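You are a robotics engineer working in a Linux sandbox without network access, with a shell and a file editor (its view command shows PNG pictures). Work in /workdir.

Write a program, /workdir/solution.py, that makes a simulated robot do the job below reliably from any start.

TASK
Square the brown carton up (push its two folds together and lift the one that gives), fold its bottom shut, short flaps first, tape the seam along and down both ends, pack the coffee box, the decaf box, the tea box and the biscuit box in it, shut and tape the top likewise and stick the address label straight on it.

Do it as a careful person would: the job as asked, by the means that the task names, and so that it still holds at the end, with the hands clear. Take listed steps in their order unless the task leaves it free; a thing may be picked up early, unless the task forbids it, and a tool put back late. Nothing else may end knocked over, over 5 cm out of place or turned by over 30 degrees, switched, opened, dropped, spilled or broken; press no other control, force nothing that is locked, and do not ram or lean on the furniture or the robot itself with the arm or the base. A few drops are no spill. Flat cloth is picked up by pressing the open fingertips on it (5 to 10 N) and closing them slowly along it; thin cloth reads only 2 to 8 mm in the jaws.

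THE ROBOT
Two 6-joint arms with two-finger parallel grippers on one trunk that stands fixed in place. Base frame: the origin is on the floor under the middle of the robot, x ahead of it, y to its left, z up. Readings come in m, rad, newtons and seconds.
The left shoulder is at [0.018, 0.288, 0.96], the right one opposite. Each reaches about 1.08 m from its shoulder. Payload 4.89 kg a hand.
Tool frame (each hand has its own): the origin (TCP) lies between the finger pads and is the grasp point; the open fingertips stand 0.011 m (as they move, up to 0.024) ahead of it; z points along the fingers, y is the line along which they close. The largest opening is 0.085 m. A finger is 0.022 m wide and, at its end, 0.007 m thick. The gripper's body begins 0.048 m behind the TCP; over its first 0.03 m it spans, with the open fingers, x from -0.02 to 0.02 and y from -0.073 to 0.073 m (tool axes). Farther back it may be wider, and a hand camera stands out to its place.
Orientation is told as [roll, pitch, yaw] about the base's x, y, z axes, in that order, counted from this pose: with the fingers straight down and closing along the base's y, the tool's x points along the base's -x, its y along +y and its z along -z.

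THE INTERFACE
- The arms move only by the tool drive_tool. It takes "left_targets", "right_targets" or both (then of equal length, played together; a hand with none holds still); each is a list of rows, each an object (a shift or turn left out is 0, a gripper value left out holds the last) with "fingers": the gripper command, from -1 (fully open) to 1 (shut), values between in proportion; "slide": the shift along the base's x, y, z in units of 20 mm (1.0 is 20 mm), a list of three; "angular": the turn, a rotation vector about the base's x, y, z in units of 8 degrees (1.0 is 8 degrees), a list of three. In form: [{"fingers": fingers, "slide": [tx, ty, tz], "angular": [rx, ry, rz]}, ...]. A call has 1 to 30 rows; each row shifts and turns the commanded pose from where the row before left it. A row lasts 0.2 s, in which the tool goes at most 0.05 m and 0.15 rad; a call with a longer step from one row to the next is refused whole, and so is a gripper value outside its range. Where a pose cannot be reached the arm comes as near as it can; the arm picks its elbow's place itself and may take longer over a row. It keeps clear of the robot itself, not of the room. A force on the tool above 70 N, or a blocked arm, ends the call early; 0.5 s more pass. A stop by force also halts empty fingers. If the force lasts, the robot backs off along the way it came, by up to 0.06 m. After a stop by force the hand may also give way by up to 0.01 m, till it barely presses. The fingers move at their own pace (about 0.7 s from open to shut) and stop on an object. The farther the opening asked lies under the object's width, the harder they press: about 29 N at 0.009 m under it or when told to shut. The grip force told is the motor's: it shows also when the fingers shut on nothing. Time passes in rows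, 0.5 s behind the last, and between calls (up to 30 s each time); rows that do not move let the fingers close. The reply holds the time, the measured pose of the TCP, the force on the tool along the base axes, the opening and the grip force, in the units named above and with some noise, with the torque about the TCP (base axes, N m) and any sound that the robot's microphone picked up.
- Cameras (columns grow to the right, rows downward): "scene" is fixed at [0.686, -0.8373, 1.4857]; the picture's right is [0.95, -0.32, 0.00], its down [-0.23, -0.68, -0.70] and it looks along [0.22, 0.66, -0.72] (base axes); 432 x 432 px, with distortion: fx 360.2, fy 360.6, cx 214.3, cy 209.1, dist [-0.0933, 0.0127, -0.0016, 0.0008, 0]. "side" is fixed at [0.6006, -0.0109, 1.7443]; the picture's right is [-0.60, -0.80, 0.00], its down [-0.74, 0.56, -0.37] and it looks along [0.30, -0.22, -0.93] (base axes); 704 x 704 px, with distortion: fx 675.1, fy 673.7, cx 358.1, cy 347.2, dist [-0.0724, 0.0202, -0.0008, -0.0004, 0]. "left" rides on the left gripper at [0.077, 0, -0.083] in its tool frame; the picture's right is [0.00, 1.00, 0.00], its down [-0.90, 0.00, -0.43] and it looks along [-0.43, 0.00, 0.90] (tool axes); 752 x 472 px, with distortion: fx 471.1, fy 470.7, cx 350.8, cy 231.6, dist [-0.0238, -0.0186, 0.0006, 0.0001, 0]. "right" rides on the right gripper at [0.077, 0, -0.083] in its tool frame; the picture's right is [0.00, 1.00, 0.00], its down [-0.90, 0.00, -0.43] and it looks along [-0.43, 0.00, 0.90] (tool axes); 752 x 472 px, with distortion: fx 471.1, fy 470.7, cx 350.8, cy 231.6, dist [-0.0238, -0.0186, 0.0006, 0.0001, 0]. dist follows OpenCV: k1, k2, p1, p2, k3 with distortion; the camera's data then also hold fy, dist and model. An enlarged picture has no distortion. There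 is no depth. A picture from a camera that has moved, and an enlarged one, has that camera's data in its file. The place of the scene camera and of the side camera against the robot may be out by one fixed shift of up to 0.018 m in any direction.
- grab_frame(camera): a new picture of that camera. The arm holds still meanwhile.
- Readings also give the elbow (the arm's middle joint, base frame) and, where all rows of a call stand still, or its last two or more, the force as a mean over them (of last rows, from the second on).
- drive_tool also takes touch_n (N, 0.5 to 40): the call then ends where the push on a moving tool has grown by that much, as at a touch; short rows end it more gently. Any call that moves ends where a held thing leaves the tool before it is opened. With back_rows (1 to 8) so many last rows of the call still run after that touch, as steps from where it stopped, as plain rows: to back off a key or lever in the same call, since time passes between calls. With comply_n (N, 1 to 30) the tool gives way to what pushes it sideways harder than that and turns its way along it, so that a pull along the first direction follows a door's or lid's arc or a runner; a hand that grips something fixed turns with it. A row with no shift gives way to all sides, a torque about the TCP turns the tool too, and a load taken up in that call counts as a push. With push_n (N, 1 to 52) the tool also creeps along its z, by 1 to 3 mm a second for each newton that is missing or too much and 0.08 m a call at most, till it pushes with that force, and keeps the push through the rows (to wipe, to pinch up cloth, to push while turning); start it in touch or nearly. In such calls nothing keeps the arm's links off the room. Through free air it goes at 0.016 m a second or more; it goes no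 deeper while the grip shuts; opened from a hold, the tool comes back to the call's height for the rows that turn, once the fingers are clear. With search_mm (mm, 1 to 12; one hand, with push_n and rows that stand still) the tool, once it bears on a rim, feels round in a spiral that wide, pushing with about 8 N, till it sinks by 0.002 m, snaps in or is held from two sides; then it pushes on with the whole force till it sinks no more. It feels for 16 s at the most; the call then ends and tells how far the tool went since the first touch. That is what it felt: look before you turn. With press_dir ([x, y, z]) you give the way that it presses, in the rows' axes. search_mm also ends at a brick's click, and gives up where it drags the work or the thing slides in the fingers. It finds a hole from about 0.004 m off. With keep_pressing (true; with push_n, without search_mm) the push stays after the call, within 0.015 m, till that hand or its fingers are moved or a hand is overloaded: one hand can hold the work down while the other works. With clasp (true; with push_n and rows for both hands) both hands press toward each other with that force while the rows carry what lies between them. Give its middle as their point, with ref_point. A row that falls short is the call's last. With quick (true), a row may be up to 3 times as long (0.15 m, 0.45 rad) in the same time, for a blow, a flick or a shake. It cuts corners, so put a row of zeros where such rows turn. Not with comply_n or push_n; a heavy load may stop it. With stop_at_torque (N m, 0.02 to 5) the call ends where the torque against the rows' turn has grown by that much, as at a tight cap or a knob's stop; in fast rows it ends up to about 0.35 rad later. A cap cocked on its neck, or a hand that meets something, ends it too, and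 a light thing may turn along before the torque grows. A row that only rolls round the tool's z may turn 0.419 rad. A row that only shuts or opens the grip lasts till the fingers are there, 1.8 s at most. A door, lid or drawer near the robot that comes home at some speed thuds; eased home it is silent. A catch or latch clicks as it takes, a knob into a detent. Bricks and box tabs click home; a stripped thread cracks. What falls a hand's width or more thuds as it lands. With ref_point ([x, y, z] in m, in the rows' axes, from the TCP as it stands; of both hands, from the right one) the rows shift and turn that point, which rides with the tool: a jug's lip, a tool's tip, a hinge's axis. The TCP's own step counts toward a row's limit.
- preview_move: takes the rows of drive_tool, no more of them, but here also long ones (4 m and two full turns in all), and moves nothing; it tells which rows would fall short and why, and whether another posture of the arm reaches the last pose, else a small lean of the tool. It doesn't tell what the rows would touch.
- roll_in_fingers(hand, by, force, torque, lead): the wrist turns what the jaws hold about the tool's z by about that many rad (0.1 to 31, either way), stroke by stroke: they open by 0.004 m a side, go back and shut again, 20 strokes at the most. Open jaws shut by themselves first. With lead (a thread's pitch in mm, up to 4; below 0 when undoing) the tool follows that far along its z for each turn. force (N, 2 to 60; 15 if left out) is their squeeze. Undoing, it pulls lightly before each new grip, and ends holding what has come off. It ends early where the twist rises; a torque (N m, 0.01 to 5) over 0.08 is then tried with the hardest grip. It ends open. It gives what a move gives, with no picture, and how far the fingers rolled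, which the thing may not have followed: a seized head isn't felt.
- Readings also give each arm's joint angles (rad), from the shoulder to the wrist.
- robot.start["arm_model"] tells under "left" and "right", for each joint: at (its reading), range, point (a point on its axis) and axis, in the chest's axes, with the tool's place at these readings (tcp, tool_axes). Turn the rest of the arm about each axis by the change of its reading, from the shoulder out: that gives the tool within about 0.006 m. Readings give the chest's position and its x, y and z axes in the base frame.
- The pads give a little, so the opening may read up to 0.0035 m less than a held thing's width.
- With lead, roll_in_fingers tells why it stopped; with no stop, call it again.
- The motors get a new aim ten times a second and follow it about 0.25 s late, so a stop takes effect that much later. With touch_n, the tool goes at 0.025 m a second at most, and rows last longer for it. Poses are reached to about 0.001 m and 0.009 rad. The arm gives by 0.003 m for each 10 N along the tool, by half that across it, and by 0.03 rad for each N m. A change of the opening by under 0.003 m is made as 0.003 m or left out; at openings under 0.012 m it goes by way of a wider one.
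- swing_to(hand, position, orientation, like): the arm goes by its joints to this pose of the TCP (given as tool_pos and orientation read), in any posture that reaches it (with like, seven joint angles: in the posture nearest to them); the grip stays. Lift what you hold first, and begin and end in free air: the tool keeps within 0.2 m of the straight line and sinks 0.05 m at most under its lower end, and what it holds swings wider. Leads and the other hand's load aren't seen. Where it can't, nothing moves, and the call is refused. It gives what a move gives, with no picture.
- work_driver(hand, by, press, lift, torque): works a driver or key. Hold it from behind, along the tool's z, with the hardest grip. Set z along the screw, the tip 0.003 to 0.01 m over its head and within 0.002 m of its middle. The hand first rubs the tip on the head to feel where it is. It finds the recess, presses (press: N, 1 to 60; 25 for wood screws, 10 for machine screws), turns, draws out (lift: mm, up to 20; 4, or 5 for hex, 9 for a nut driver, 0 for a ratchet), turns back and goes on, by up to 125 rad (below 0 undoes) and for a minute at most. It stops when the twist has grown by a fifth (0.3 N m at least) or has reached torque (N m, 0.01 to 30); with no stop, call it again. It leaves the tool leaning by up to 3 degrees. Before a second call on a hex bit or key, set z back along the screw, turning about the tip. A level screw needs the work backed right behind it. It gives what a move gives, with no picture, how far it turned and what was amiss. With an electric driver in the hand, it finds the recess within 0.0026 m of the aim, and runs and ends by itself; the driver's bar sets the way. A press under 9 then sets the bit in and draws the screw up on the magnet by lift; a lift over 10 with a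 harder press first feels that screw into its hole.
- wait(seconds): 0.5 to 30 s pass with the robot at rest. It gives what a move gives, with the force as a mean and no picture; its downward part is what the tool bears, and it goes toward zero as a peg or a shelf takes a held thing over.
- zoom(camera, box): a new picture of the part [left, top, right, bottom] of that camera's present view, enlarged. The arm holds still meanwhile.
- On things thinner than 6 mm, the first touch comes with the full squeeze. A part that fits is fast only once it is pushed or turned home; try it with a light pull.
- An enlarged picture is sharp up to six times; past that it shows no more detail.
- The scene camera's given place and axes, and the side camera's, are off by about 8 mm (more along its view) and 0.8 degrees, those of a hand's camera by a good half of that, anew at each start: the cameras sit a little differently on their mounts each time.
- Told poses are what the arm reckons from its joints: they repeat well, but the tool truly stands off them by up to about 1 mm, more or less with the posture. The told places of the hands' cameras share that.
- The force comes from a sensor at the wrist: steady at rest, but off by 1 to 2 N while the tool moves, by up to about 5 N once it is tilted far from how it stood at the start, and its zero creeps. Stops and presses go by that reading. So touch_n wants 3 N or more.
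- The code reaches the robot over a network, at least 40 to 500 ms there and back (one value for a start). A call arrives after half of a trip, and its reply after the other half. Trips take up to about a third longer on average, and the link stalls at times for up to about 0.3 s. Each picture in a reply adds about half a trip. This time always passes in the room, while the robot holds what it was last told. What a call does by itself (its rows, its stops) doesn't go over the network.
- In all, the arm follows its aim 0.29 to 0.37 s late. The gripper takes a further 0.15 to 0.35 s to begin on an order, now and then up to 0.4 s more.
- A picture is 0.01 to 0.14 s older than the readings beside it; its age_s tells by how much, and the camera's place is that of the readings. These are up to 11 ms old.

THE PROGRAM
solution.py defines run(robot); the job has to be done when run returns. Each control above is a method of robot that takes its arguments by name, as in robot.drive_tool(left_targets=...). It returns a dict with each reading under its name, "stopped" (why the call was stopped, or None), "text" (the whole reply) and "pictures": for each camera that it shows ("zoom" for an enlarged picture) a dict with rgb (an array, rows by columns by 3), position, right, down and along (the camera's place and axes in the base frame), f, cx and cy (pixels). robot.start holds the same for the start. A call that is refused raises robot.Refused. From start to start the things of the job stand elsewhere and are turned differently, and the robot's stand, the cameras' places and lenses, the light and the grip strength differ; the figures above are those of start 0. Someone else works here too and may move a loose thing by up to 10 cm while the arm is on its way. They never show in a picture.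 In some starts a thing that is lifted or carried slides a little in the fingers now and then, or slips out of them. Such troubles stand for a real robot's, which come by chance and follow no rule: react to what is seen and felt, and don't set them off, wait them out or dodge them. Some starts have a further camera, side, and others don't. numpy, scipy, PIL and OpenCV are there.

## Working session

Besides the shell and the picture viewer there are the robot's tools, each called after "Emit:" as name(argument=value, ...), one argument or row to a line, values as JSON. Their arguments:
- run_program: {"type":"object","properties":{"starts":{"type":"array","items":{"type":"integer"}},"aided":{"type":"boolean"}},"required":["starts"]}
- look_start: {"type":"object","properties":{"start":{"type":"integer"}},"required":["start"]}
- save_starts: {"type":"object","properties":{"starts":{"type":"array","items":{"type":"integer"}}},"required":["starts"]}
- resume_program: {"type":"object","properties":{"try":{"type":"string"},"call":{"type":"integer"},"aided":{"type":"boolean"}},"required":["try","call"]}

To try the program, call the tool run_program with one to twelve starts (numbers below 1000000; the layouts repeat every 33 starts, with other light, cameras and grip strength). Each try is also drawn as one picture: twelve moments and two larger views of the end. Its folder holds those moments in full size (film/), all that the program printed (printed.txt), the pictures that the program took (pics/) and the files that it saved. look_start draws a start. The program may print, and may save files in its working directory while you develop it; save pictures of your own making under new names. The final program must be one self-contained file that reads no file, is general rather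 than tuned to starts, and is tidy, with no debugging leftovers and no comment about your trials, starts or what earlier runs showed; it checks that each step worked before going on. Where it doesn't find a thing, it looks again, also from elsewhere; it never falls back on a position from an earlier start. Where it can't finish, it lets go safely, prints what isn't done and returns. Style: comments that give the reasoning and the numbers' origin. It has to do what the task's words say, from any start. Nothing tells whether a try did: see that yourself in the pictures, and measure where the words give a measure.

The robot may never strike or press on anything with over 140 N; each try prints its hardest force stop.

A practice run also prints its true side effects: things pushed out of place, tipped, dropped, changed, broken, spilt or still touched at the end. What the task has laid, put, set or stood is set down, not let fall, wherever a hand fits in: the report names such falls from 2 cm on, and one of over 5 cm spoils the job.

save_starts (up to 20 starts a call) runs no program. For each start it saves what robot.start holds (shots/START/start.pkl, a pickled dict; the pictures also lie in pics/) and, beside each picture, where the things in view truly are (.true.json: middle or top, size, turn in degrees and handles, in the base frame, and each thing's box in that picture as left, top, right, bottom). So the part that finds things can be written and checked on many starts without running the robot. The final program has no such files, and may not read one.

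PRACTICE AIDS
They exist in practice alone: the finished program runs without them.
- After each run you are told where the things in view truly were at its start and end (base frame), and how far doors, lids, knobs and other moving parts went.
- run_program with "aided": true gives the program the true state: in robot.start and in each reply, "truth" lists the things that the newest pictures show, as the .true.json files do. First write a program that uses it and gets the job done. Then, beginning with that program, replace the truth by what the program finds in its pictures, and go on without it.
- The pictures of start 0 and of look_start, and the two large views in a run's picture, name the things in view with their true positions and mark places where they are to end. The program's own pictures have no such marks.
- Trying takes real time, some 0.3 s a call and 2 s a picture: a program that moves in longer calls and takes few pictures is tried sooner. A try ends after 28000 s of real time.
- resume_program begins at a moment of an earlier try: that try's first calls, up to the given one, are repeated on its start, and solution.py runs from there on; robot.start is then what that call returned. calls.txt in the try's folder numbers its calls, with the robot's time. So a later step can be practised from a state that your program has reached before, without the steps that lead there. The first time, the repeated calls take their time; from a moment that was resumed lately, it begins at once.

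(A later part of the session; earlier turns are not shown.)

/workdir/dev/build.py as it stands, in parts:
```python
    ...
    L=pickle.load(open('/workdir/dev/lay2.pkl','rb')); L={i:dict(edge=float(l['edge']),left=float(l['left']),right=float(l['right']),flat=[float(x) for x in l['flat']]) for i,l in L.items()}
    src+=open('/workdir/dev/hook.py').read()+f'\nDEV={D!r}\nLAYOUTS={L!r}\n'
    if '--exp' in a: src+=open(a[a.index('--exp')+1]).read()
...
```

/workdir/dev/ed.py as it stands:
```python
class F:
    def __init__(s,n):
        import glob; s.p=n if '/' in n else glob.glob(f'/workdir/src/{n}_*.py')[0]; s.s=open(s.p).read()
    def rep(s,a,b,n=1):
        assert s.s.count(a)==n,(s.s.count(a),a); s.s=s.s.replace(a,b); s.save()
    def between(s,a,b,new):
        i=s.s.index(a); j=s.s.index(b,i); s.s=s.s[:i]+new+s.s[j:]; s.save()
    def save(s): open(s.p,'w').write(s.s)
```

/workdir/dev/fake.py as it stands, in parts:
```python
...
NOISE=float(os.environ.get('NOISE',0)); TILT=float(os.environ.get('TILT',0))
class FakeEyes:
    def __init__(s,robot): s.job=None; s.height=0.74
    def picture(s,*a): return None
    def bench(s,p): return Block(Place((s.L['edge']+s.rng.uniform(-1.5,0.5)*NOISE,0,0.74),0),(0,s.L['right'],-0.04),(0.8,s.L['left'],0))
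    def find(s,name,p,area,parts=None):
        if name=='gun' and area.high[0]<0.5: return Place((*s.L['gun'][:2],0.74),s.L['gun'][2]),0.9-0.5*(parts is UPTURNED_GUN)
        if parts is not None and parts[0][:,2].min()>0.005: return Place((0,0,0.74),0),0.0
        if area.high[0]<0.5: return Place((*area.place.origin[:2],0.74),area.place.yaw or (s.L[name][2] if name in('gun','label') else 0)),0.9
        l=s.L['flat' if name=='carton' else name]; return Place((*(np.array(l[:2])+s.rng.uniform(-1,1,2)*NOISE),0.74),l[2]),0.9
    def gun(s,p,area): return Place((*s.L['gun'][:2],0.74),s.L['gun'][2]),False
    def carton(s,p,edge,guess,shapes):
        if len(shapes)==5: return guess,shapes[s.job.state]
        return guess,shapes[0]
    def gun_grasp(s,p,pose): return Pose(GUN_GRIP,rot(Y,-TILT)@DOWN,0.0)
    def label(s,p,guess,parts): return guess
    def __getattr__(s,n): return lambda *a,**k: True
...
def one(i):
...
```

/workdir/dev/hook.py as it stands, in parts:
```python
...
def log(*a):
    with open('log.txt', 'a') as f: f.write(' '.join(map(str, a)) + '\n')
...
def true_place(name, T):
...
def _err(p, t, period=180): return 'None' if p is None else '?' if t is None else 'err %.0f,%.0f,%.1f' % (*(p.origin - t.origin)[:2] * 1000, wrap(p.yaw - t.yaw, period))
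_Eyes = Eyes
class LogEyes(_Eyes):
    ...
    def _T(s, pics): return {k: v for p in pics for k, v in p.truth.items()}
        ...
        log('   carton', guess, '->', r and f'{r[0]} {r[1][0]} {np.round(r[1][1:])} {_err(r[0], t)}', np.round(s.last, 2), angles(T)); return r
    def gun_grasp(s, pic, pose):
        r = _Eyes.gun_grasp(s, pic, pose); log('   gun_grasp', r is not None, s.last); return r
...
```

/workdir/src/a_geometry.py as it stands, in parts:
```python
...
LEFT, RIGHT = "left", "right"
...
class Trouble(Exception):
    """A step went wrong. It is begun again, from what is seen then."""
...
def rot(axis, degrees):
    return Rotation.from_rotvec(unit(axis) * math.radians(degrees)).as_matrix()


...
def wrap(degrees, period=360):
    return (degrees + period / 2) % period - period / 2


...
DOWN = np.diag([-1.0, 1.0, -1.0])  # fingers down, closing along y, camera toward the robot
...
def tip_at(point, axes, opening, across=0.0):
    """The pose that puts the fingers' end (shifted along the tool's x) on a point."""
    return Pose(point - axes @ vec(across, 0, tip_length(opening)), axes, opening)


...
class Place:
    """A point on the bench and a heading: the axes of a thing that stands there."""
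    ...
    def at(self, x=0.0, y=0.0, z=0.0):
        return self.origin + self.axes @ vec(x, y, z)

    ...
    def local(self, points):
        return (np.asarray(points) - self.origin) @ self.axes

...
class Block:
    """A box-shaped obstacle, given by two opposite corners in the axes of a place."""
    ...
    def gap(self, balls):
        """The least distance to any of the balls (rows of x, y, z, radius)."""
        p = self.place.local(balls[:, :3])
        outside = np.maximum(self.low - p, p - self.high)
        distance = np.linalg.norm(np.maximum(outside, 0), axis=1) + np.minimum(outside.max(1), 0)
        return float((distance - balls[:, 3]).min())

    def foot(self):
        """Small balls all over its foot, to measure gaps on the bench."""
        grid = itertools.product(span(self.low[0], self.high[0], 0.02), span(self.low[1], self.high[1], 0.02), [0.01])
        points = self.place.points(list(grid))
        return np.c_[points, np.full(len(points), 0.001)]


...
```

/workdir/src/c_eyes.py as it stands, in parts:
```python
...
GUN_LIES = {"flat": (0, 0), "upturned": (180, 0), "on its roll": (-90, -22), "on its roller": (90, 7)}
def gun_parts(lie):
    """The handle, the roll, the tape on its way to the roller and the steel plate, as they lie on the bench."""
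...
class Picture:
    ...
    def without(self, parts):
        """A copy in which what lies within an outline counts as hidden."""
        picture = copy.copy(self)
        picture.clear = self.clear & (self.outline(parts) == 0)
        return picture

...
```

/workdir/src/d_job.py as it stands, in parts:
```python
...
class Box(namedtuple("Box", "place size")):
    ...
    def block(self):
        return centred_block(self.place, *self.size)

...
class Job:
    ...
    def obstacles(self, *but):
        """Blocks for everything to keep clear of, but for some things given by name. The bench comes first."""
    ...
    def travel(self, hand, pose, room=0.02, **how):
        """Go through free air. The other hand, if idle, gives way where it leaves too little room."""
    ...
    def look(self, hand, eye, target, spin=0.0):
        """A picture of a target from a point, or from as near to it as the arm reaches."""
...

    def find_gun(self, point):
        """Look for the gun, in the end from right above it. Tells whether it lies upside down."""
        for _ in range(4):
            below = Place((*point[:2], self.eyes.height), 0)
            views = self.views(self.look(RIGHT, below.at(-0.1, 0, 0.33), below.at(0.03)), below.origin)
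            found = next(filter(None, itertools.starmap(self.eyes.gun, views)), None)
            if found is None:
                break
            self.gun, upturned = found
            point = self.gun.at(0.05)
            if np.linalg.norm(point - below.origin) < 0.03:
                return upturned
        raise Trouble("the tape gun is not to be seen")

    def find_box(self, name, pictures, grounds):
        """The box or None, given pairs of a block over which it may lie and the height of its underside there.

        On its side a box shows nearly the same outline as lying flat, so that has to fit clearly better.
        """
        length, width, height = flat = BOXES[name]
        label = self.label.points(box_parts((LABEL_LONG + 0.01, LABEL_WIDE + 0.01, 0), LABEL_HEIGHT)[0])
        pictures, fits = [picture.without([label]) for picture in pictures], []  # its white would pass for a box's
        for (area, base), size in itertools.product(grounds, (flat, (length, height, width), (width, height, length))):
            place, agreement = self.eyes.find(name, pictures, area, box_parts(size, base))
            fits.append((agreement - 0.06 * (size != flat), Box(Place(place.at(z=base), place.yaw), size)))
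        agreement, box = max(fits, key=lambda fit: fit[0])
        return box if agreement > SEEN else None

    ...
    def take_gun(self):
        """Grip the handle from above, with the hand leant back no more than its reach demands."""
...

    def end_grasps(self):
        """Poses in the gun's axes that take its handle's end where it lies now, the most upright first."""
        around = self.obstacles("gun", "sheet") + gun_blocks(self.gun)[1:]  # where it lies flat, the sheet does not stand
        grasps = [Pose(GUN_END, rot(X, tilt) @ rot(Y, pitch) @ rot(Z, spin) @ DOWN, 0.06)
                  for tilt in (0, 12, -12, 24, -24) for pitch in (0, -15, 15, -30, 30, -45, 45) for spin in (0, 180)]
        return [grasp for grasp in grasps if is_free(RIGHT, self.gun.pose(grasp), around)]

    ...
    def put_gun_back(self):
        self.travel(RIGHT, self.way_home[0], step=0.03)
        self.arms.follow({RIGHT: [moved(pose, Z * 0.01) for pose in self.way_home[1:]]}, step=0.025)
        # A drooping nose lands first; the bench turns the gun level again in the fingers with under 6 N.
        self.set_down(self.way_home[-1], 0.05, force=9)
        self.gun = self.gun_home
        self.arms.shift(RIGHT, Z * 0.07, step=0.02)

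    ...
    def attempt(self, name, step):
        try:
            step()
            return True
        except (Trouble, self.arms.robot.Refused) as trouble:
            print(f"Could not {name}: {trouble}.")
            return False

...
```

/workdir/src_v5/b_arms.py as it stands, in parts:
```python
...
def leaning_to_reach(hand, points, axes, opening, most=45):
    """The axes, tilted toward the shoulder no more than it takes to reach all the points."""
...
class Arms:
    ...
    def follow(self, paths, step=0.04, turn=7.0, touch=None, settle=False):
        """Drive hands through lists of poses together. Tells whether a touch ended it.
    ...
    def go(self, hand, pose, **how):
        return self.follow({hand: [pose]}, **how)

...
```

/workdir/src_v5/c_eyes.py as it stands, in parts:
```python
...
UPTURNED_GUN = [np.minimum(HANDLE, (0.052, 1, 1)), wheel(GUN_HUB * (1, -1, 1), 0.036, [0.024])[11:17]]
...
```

```bash
cd /workdir && cat > /tmp/e1.py <<'EOF'
exec(open('/workdir/dev/ed.py').read())
d=F('d')
d.between('    def find_gun(self, point):','    def find_box(', '''    def find_gun(self, point):
        """Look for the gun, in the end from right above it, and see that it lies on a side. Tells whether on the wrong one."""
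        for _ in range(7):
            below = Place((*point[:2], self.eyes.height), 0)
            views = self.views(self.look(RIGHT, below.at(-0.1, 0, 0.33), below.at(0.03)), below.origin)
            found = next(filter(None, itertools.starmap(self.eyes.gun, views)), None)
            if found is None:
                break
            self.gun, lie = found
            point = self.gun.at(0.05)
            if np.linalg.norm(point - below.origin) < 0.03:
                if lie in ("flat", "upturned"):
                    return lie == "upturned"
                self.topple_gun(lie)
        raise Trouble("the tape gun is not to be seen")

''')
d.rep('''    def end_grasps(self):
''','''    def topple_gun(self, lie):
        """Push over a gun that stands on edge; onto its plate, if there is room on that side.

        Its roll is 48 mm wide and its weight lies about 55 mm up, so it tips at 24 degrees: after 35 mm
        of a push 85 mm up. From that high, the bench's friction keeps it from sliding instead.
        """
        place, hub, plate = self.gun, gun_parts(lie)[1].mean(axis=0), np.sign(GUN_LIES[lie][0])

        def room(side):
            landing = Block(place, (0.05, side * 0.08 - 0.05, 0), (0.23, side * 0.08 + 0.05, 0)).foot()
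            on_bench = (self.bench.place.local(place.at(0.08, side * 0.08)) - self.bench.low)[:2].min() - 0.03
            return min(0, on_bench, *(block.gap(landing) / 4 for block in self.obstacles("gun", "bench", "sheet")))

        side = max((plate, -plate), key=room)
        tips = [place.at(hub[0], side * y, z) for y, z in ((-0.045, 0.17), (-0.045, 0.085), (0.022, 0.085), (0, 0.17))]
        axes = leaning_to_reach(RIGHT, tips, rot(Z, wrap(place.yaw, 180)) @ DOWN, 0.0)
        self.travel(RIGHT, tip_at(tips[0], axes, 0.0), room=0.1)
        self.arms.follow({RIGHT: [tip_at(tip, axes, 0.0) for tip in tips[1:3]]}, step=0.005, touch=10)
        self.arms.go(RIGHT, tip_at(tips[3], axes, 0.0), step=0.015)

    def end_grasps(self):
''')
f=F('/workdir/dev/fake.py')
f.rep("""        if name=='gun' and area.high[0]<0.5: return Place((*s.L['gun'][:2],0.74),s.L['gun'][2]),0.9-0.5*(parts is UPTURNED_GUN)
""","")
f.rep("s.L['gun'][2]),False","s.L['gun'][2]),'flat'")
f.rep("    def picture(s,*a): return None","    def picture(s,*a): return FakePic()")
f.rep("class FakeEyes:","class FakePic:\n    def without(s,p): return s\nclass FakeEyes:")
h=F('/workdir/dev/hook.py')
h.rep("    def gun_grasp(s, pic, pose):","    def gun(s, pics, area):\n        r = _Eyes.gun(s, pics, area); log('   gun', r, r and _err(r[0], true_place('gun', s._T(pics)), 360), s.last); return r\n    def gun_grasp(s, pic, pose):")
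EOF
python3 /tmp/e1.py && grep -n "PIC\|!!!" runs/055_start57/log.txt | sed -n 20,50p; cat dev/build.py; cat dev/e_fetch.py
```

```text
123:[105] PIC right see_carton>look:976
126:[107] PIC right find_gun>look:976
134:!!! Could not shut and tape the bottom: the right hand has lost what it carried. <lambda>:1879>seal:1770>lay_tape:1709>travel:952>follow:311>_send:412
139:[117] PIC right find_gun>look:976
143:[119] PIC right find_gun>look:976
147:[121] PIC right find_gun>look:976
151:[123] PIC right find_gun>look:976
155:[125] PIC left overview>look:976
157:[127] PIC right overview>look:976
159:[129] PIC right overview>look:976
162:!!! Could not recover: the tape gun is not to be seen. restore_gun:1661>find_gun:1046
166:[133] PIC right find_gun>look:976
170:[135] PIC right find_gun>look:976
174:[137] PIC right find_gun>look:976
178:[139] PIC right find_gun>look:976
182:[141] PIC left overview>look:976
184:[143] PIC right overview>look:976
186:[145] PIC right overview>look:976
189:!!! Could not recover: the tape gun is not to be seen. restore_gun:1661>find_gun:1046
193:[149] PIC right find_gun>look:976
197:[151] PIC right find_gun>look:976
201:[153] PIC right find_gun>look:976
205:[155] PIC left overview>look:976
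207:[157] PIC right overview>look:976
209:[159] PIC right overview>look:976
213:[161] PIC right find_gun>look:976
222:[168] PIC right find_gun>look:976
226:[170] PIC right find_gun>look:976
230:[172] PIC right find_gun>look:976
239:[179] PIC right find_gun>look:976
248:[186] PIC right find_gun>look:976
"""build.py final | dev [--eyes] [--from RUN STEP] [--last K] [--exp file]"""
import sys,glob,re,base64,pickle,py_compile
a=sys.argv[1:]
src=''.join(open(f).read() for f in sorted(glob.glob('/workdir/src/[a-z]_*.py')))
if a[0]=='dev':
    D=dict(truth='--eyes' not in a,call=0,state='',first=0,last=int(a[a.index('--last')+1]) if '--last' in a else 99)
    if '--from' in a:
        r,k=a[a.index('--from')+1:][:2]; d=glob.glob(f'/workdir/runs/{r}*')[0]
        D['call']=int(re.search(rf'=== step {k} .* at call (\d+)',open(d+'/log.txt').read()).group(1)); D['first']=int(k)
        D['state']=base64.b64encode(open(f'{d}/state_{k}.pkl','rb').read()).decode()
        print('resume',d,'call',D['call'])
    if '--pic' in a:
        r,k=a[a.index('--pic')+1:][:2]; d=glob.glob(f'/workdir/runs/{r}*')[0]; T=pickle.load(open(d+'/truths.pkl','rb'))
        D['call']=int(k); D['state']=base64.b64encode(T[int(k)]['job']).decode(); D['first']=int(a[a.index('--first')+1]) if '--first' in a else 0
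        print('resume',d,'call',k)
    L=pickle.load(open('/workdir/dev/lay2.pkl','rb')); L={i:dict(edge=float(l['edge']),left=float(l['left']),right=float(l['right']),flat=[float(x) for x in l['flat']]) for i,l in L.items()}
    src+=open('/workdir/dev/hook.py').read()+f'\nDEV={D!r}\nLAYOUTS={L!r}\n'
    if '--exp' in a: src+=open(a[a.index('--exp')+1]).read()
open('/workdir/solution.py','w').write(src); py_compile.compile('/workdir/solution.py',doraise=True)
def experiment(job, spy):
    job.gun=job.gun_home
    job.take_gun(); job.put_gun_back()
    up=job.find_gun(job.gun.at(0.05)); log('upturned',up)
    job.lift_gun_home(True)
    log(job.eyes.gun(job.overview(),job.bench), job.bench.low, job.eyes.bench(job.overview()).low)
    job.take_gun(); job.put_gun_back()
```

```bash
cd /workdir && cat > dev/e_rec.py <<'EOF'
def experiment(job, spy):
    job.attempt("recover", job.recover)
    job.take_gun(); job.put_gun_back()
EOF
python3 dev/build.py dev --pic 055_start57 117 --exp dev/e_rec.py; (NOISE=0.003 TILT=0 SEED=1 timeout 1500 python3 dev/fake.py > /tmp/fake.txt 2>&1 &)
```

```text
resume /workdir/runs/055_start57 call 117
```

Emit:
resume_program(
  try="runs/055_start57",
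  call=117,
  aided=true,
)

```text
start 57: the program ran to its end; ended at 467 s after 36 calls; force stops 0; side effects: none; picture: runs/056_start57/film.png
truly, at the start (base frame, m): brown carton middle [0.67, -0.155, 0.742], turned -90.0 degrees; coffee box middle [0.565, 0.045, 0.761], turned -86.0 degrees; brown carton inside top [0.625, -0.155, 0.818], turned -90.0 degrees; decaf box middle [0.56, 0.195, 0.761], turned 26.0 degrees; tea box middle [0.694, 0.021, 0.76], turned -78.0 degrees; biscuit box middle [0.718, 0.171, 0.759], turned 57.0 degrees; address label middle [0.833, 0.07, 0.815], turned -90.0 degrees; brown carton front bottom flap middle [0.581, -0.155, 0.742], turned to 0.0 degrees (shut 90.0, open 0.0); brown carton left bottom flap middle [0.585, -0.12, 0.748], turned to 0.0 degrees (shut 90.0, open 0.0); brown carton back bottom flap middle [0.581, -0.305, 0.751], turned to 0.0 degrees (shut 90.0, open 0.0); brown carton right bottom flap middle [0.585, -0.34, 0.744], turned to -0.0 degrees (shut 90.0, open 0.0); brown carton left wall middle [0.67, -0.12, 0.748], turned to 2.0 degrees (shut 90.0, open 0.0); brown carton back wall middle [0.67, -0.305, 0.751], turned to 178.0 degrees (shut 90.0, open 0.0); brown carton right wall middle [0.67, -0.34, 0.744], turned to 2.0 degrees (shut 90.0, open 0.0); brown carton left top flap middle [0.755, -0.12, 0.748], turned to 0.0 degrees (shut 90.0, open 0.0); brown carton front top flap middle [0.759, -0.155, 0.742], turned to 0.0 degrees (shut 90.0, open 0.0)
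truly, at the end (base frame, m): brown carton middle [0.508, -0.2, 0.866], turned -67.0 degrees; coffee box middle [0.541, 0.083, 0.761], turned 0.0 degrees; brown carton inside top [0.579, -0.169, 0.911], turned -67.0 degrees; decaf box middle [0.56, 0.195, 0.761], turned 26.0 degrees; tea box middle [0.694, 0.021, 0.76], turned -78.0 degrees; biscuit box middle [0.718, 0.171, 0.759], turned 57.0 degrees; address label middle [0.833, 0.07, 0.815], turned -90.0 degrees; red tape gun middle [0.689, -0.554, 0.769], turned 10.0 degrees; brown carton right wall middle [0.623, -0.273, 0.866], turned to 89.1 degrees (shut 90.0, open 0.0); brown carton right bottom flap middle [0.609, -0.238, 0.915], turned to 87.3 degrees (shut 90.0, open 0.0); brown carton front top flap middle [0.509, -0.199, 0.778], turned to 1.1 degrees (shut 90.0, open 0.0); brown carton front bottom flap middle [0.534, -0.189, 0.943], turned to 46.7 degrees (shut 90.0, open 0.0); brown carton back wall middle [0.65, -0.141, 0.866], turned to 90.9 degrees (shut 90.0, open 0.0); brown carton back bottom flap middle [0.626, -0.151, 0.945], turned to 44.2 degrees (shut 90.0, open 0.0); brown carton back top flap middle [0.649, -0.141, 0.778], turned to 1.4 degrees (shut 90.0, open 0.0)
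truly, parts that move: brown carton front bottom flap turns from 90 (shut) to 0 (open) degrees: 0 at the start, 0 to 90.3 on the way, 46.7 at the end; brown carton left bottom flap turns from 90 (shut) to 0 (open) degrees: 0 at the start, 0 to 125.6 on the way, 87.4 at the end; brown carton back bottom flap turns from 90 (shut) to 0 (open) degrees: 0 at the start, -0.4 to 85.4 on the way, 44.2 at the end; brown carton right bottom flap turns from 90 (shut) to 0 (open) degrees: -0 at the start, -0 to 127 on the way, 87.3 at the end; brown carton left wall turns from 90 (shut) to 0 (open) degrees: 2 at the start, 2 to 97.2 on the way, 89.1 at the end; brown carton back wall turns from 90 (shut) to 0 (open) degrees: 178 at the start, 82.8 to 178 on the way, 90.9 at the end; brown carton right wall turns from 90 (shut) to 0 (open) degrees: 2 at the start, 2 to 97.2 on the way, 89.1 at the end; brown carton left top flap turns from 90 (shut) to 0 (open) degrees: 0 at the start, 0 to 0 on the way, 0 at the end
```

```bash
cd /workdir && cut -c1-220 runs/056_start57/log.txt; cat /tmp/fake.txt
```

```text
[118] t370 recover>let_go:1950 R[689 -514 1156]e[-0 1 -0]F[-1 -0 -1]w85.3
[119] t371 let_go>rest:990 L[480 420 1150]e[0 -0 0]F[0 -1 -1]w84.7
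[120] t374 let_go>rest:990 R[480 -420 1150]e[0 0 -0]F[-1 -0 -0]w85.3
[121] t377 look>travel:985 R[687 -514 981]e[-0 1 -0]F[-1 -0 -0]w85.3
[122] PIC right find_gun>look:1009
   find gun (0.825 -0.457 289.5) err 20,3,17.5 0.95 [126 22 43]
   gun ((0.821 -0.460 271.5), 'on its roll') err 16,-0,-0.5 (np.float32(0.6828715), [6971, -1673, -200, -1222, 14490, -1981, 7360, 4073])
[123] t380 look>travel:985 R[793 -510 982]e[-0 0 -0]F[-1 -0 -0]w85.3
[124] PIC right find_gun>look:1009
   find gun (0.825 -0.461 281.2) err 20,-1,9.2 0.73 [126 22 43]
   gun ((0.820 -0.462 272.2), 'on its roll') err 15,-2,0.2 (np.float32(0.8356012), [17183, 964, 11756, 1583, 31511, 0, 23792, -13649])
[125] t387 topple_gun>travel:985 R[870 -581 934]e[0 1 -0]F[-0 0 -0]w0.0
[126] t394 find_gun>topple_gun:1660 R[812 -584 849]e[-0 0 -0]F[0 -1 -0]w0.0
[127] t395 find_gun>topple_gun:1660 R[803 -584 850]e[-0 0 0]F[0 -0 -1]w0.0
[128] t397 find_gun>topple_gun:1661 R[825 -584 934]e[-0 0 -1]F[-1 -1 -1]w0.0
[129] t402 look>travel:985 R[793 -512 982]e[-0 -0 0]F[-1 -2 -0]w85.3
[130] PIC right find_gun>look:1009
   find gun (0.703 -0.447 73.8) err -2,5,-0.2 0.77 [126 22 43]
   gun ((0.702 -0.452 254.8), 'flat') err -3,0,0.8 (np.float32(0.8129426), [0, 18631, -8461, 4538, 0, 5921, 0, 10690])
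[131] t406 look>travel:985 R[659 -500 982]e[-0 -0 0]F[1 -1 0]w85.3
[132] PIC right find_gun>look:1009
   find gun (0.703 -0.449 73.0) err -1,3,-1.0 0.92 [126 22 43]
   gun ((0.702 -0.452 253.6), 'flat') err -2,0,-0.4 (np.float32(0.762213), [-2916, 27625, 1728, 12008, 655, 14405, -186, 19941])
[133] t414 grip_gun>travel:985 R[714 -414 829]e[0 -0 1]F[-1 -0 -0]w60.5
[134] t418 slide_gun_>grip_gun:1623 R[713 -414 769]e[-0 -0 1]F[-0 -0 0]w60.5
[135] t420 take>grip:336 R[713 -414 769]e[-0 -0 1]F[-1 -0 1]w22.1
[136] t421 put_gun_ba>travel:985 R[713 -414 769]e[-1 -0 1]F[-1 0 -0]w22.1T[8 -17 -1]
[137] t427 slide_gun_>put_gun_ba:1709 R[568 -595 780]e[0 -0 2]F[-1 -1 -2]w22.1T[-12 -13 -15]
[138] t430 set_down>feel:341 R[567 -595 772]e[-0 -0 20]F[-0 -0 -2]w22.1T[10 19 1] >> TOUCH
[139] t431 set_down>grip:336 R[567 -595 772]e[0 -0 -0]F[-1 -1 -0]w50.3
[140] t433 slide_gun_>put_gun_ba:1713 R[567 -595 842]e[-0 0 0]F[0 -1 0]w50.3
[141] t435 look>travel:985 R[627 -578 982]e[0 -0 0]F[0 -1 -1]w85.3
[142] PIC right find_gun>look:1009
   find gun (0.601 -0.588 191.0) err -5,0,0.0 0.92 [126 22 43]
   gun ((0.606 -0.587 371.3), 'flat') err -1,1,0.3 (np.float32(0.78787), [5973, 23814, 6481, 1018, 4770, 10042, 4024, 13902])
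[143] t438 look>travel:985 R[625 -577 982]e[-0 0 -0]F[-0 -1 0]w85.3
[144] PIC right find_gun>look:1009
   find gun (0.601 -0.588 191.0) err -5,0,0.0 0.93 [126 22 43]
   gun ((0.605 -0.587 371.3), 'flat') err -1,1,0.3 (np.float32(0.78723544), [5996, 23702, 6349, 1034, 4509, 10211, 3952, 11606])
[145] t442 grip_gun>travel:985 R[651 -577 832]e[-0 0 -0]F[-0 0 0]w50.3
[146] t445 take_gun>grip_gun:1623 R[651 -577 772]e[-0 0 -0]F[-0 -0 0]w50.3
[147] t448 take>grip:336 R[651 -577 772]e[-0 0 -0]F[-1 -0 0]w22.1
[148] t453 experiment>take_gun:1640 R[560 -575 894]e[-0 -0 -0]F[-2 -3 -4]w22.1T[36 4 14]
[149] t455 put_gun_ba>travel:985 R[560 -576 894]e[-0 0 -0]F[-2 -2 -4]w22.1T[33 5 10]
[150] t460 experiment>put_gun_ba:1709 R[653 -579 783]e[-0 -0 0]F[0 -0 -4]w22.1T[-10 23 0]
[151] t463 set_down>feel:341 R[654 -578 772]e[1 0 16]F[-0 0 -2]w22.1T[0 -2 2] >> TOUCH
[152] t465 set_down>grip:336 R[653 -578 772]e[-1 1 0]F[0 -1 0]w49.6
[153] t467 experiment>put_gun_ba:1713 R[653 -578 842]e[-1 0 -0]F[-0 -1 -0]w49.6
0 e=0.63 y0=-0.13 mc,mt,mb,g-15/10,s lv=0.47 n=328 23s hand-fixed@grip_gun:1623=-2 | ok
1 e=0.48 y0=-0.11 mt,g-15/10 lv=0.55 n=302 17s hand-fixed@grip_gun:1623=-2 | ok
2 e=0.58 y0=-0.18 mb,g-30/10 lv=0.47 n=294 15s loads@fold_long_fl:1555=2 hand-fixed@grip_gun:1623=-2 | ok
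3 e=0.48 y0=-0.18 mt,g0/10 lv=0.61 n=299 15s hand-fixed@grip_gun:1623=-2 | ok
4 e=0.60 y0=-0.16 mc,md,g0/10,mb lv=0.50 n=320 18s hand-fixed@grip_gun:1623=-2 | ok
5 e=0.53 y0=-0.10 mt,md,g-15/10 lv=0.47 n=302 17s hand-fixed@grip_gun:1623=-2 | ok
6 e=0.63 y0=-0.13 mc,g-45/10,md,dd,md lv=0.47 n=310 15s hand-fixed@grip_gun:1623=-2 | ok
7 e=0.58 y0=-0.18 mc,md,dd,md,g-15/10,s lv=0.52 n=323 20s loads@fold_long_fl:1555=2 hand-fixed@grip_gun:1623=-2 | ok
8 e=0.58 y0=-0.18 mt,g-30/10 lv=0.48 n=296 16s loads@fold_long_fl:1555=2 hand-fixed@grip_gun:1623=-2 | ok
9 e=0.59 y0=-0.16 mc,g-15/10 lv=0.47 n=295 17s hand-fixed@grip_gun:1623=-2 | ok
10 e=0.54 y0=-0.19 g-15/10 lv=0.48 n=290 15s loads@fold_long_fl:1555=2 hand-fixed@grip_gun:1623=-2 | ok
11 e=0.58 y0=-0.19 mc,mb,g0/10,s lv=0.52 n=315 19s loads@fold_long_fl:1555=1 hand-fixed@grip_gun:1623=-2 | ok
12 e=0.58 y0=-0.06 mc,g-15/10 lv=0.47 n=294 15s hand-fixed@grip_gun:1623=-2 | ok
13 e=0.63 y0=-0.13 mc,mt,g-30/10 lv=0.47 n=305 19s hand-fixed@grip_gun:1623=-2 | ok
14 e=0.58 y0=-0.18 mc,g-15/10,mt lv=0.48 n=309 17s loads@fold_long_fl:1555=2 hand-fixed@grip_gun:1623=-2 | ok
15 e=0.58 y0=-0.18 mc,g-15/10,mb,db lv=0.49 n=305 17s loads@fold_long_fl:1555=2 hand-fixed@grip_gun:1623=-2 | ok
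16 e=0.53 y0=-0.20 g-15/10 lv=0.50 n=285 15s loads@fold_long_fl:1555=1 hand-fixed@grip_gun:1623=-2 | ok
17 e=0.63 y0=-0.13 mc,g-30/10 lv=0.47 n=294 17s hand-fixed@grip_gun:1623=-2 | ok
18 e=0.53 y0=-0.15 mc,mt,g-15/10,mb,db lv=0.48 n=315 17s hand-fixed@grip_gun:1623=-2 | ok
19 e=0.63 y0=-0.13 mc,g-15/10 lv=0.47 n=294 16s hand-fixed@grip_gun:1623=-2 | ok
20 e=0.59 y0=-0.12 mc,g-30/10 lv=0.47 n=295 17s hand-fixed@grip_gun:1623=-2 | ok
21 e=0.64 y0=-0.12 mc,md,g-15/10,mt lv=0.47 n=314 17s hand-fixed@grip_gun:1623=-2 | ok
22 e=0.58 y0=-0.07 mt,g-15/10,g0/10 lv=0.47 n=294 17s hand-fixed@bring_flat:1379=-2 hand-fixed@grip_gun:1623=-2 | ok
23 e=0.58 y0=-0.18 mc,mt,g-15/10 lv=0.49 n=309 19s loads@fold_long_fl:1555=2 hand-fixed@grip_gun:1623=-2 | ok
24 e=0.51 y0=-0.20 mc,mt,g-15/10,mb lv=0.53 n=319 19s loads@fold_long_fl:1555=2 hand-fixed@grip_gun:1623=-2 | ok
25 e=0.58 y0=-0.18 mc,g-15/10 lv=0.48 n=298 16s loads@fold_long_fl:1555=2 hand-fixed@grip_gun:1623=-2 | ok
26 e=0.48 y0=-0.20 mc,md,g-30/10,mb lv=0.62 n=328 19s loads@fold_long_fl:1555=2 hand-fixed@grip_gun:1623=-2 | ok
27 e=0.53 y0=-0.11 mc,g-15/10 lv=0.47 n=296 17s hand-fixed@bring_flat:1379=-1 hand-fixed@grip_gun:1623=-2 | ok
28 e=0.58 y0=-0.15 md,g-15/10 lv=0.47 n=292 15s hand-fixed@grip_gun:1623=-2 | ok
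29 e=0.68 y0=-0.07 mc,mt,mb,md,g-49/10,s lv=0.47 n=341 25s hand-fixed@grip_gun:1623=0 loads@lay_tape:1801=-5 | ok
30 e=0.53 y0=-0.20 mc,g-15/10,mb lv=0.49 n=311 16s loads@fold_long_fl:1555=1 hand-fixed@grip_gun:1623=-2 | ok
31 e=0.55 y0=-0.13 mc,g-15/10,mt lv=0.47 n=304 15s hand-fixed@grip_gun:1623=-2 | ok
32 e=0.63 y0=-0.13 md,mb,mt,g-45/10,mc,md lv=0.47 n=339 22s hand-fixed@grip_gun:1623=-2 | ok
```

```bash
cd /workdir && cp -r src src_v6 && python3 dev/build.py dev
```

```text
(no output)
```

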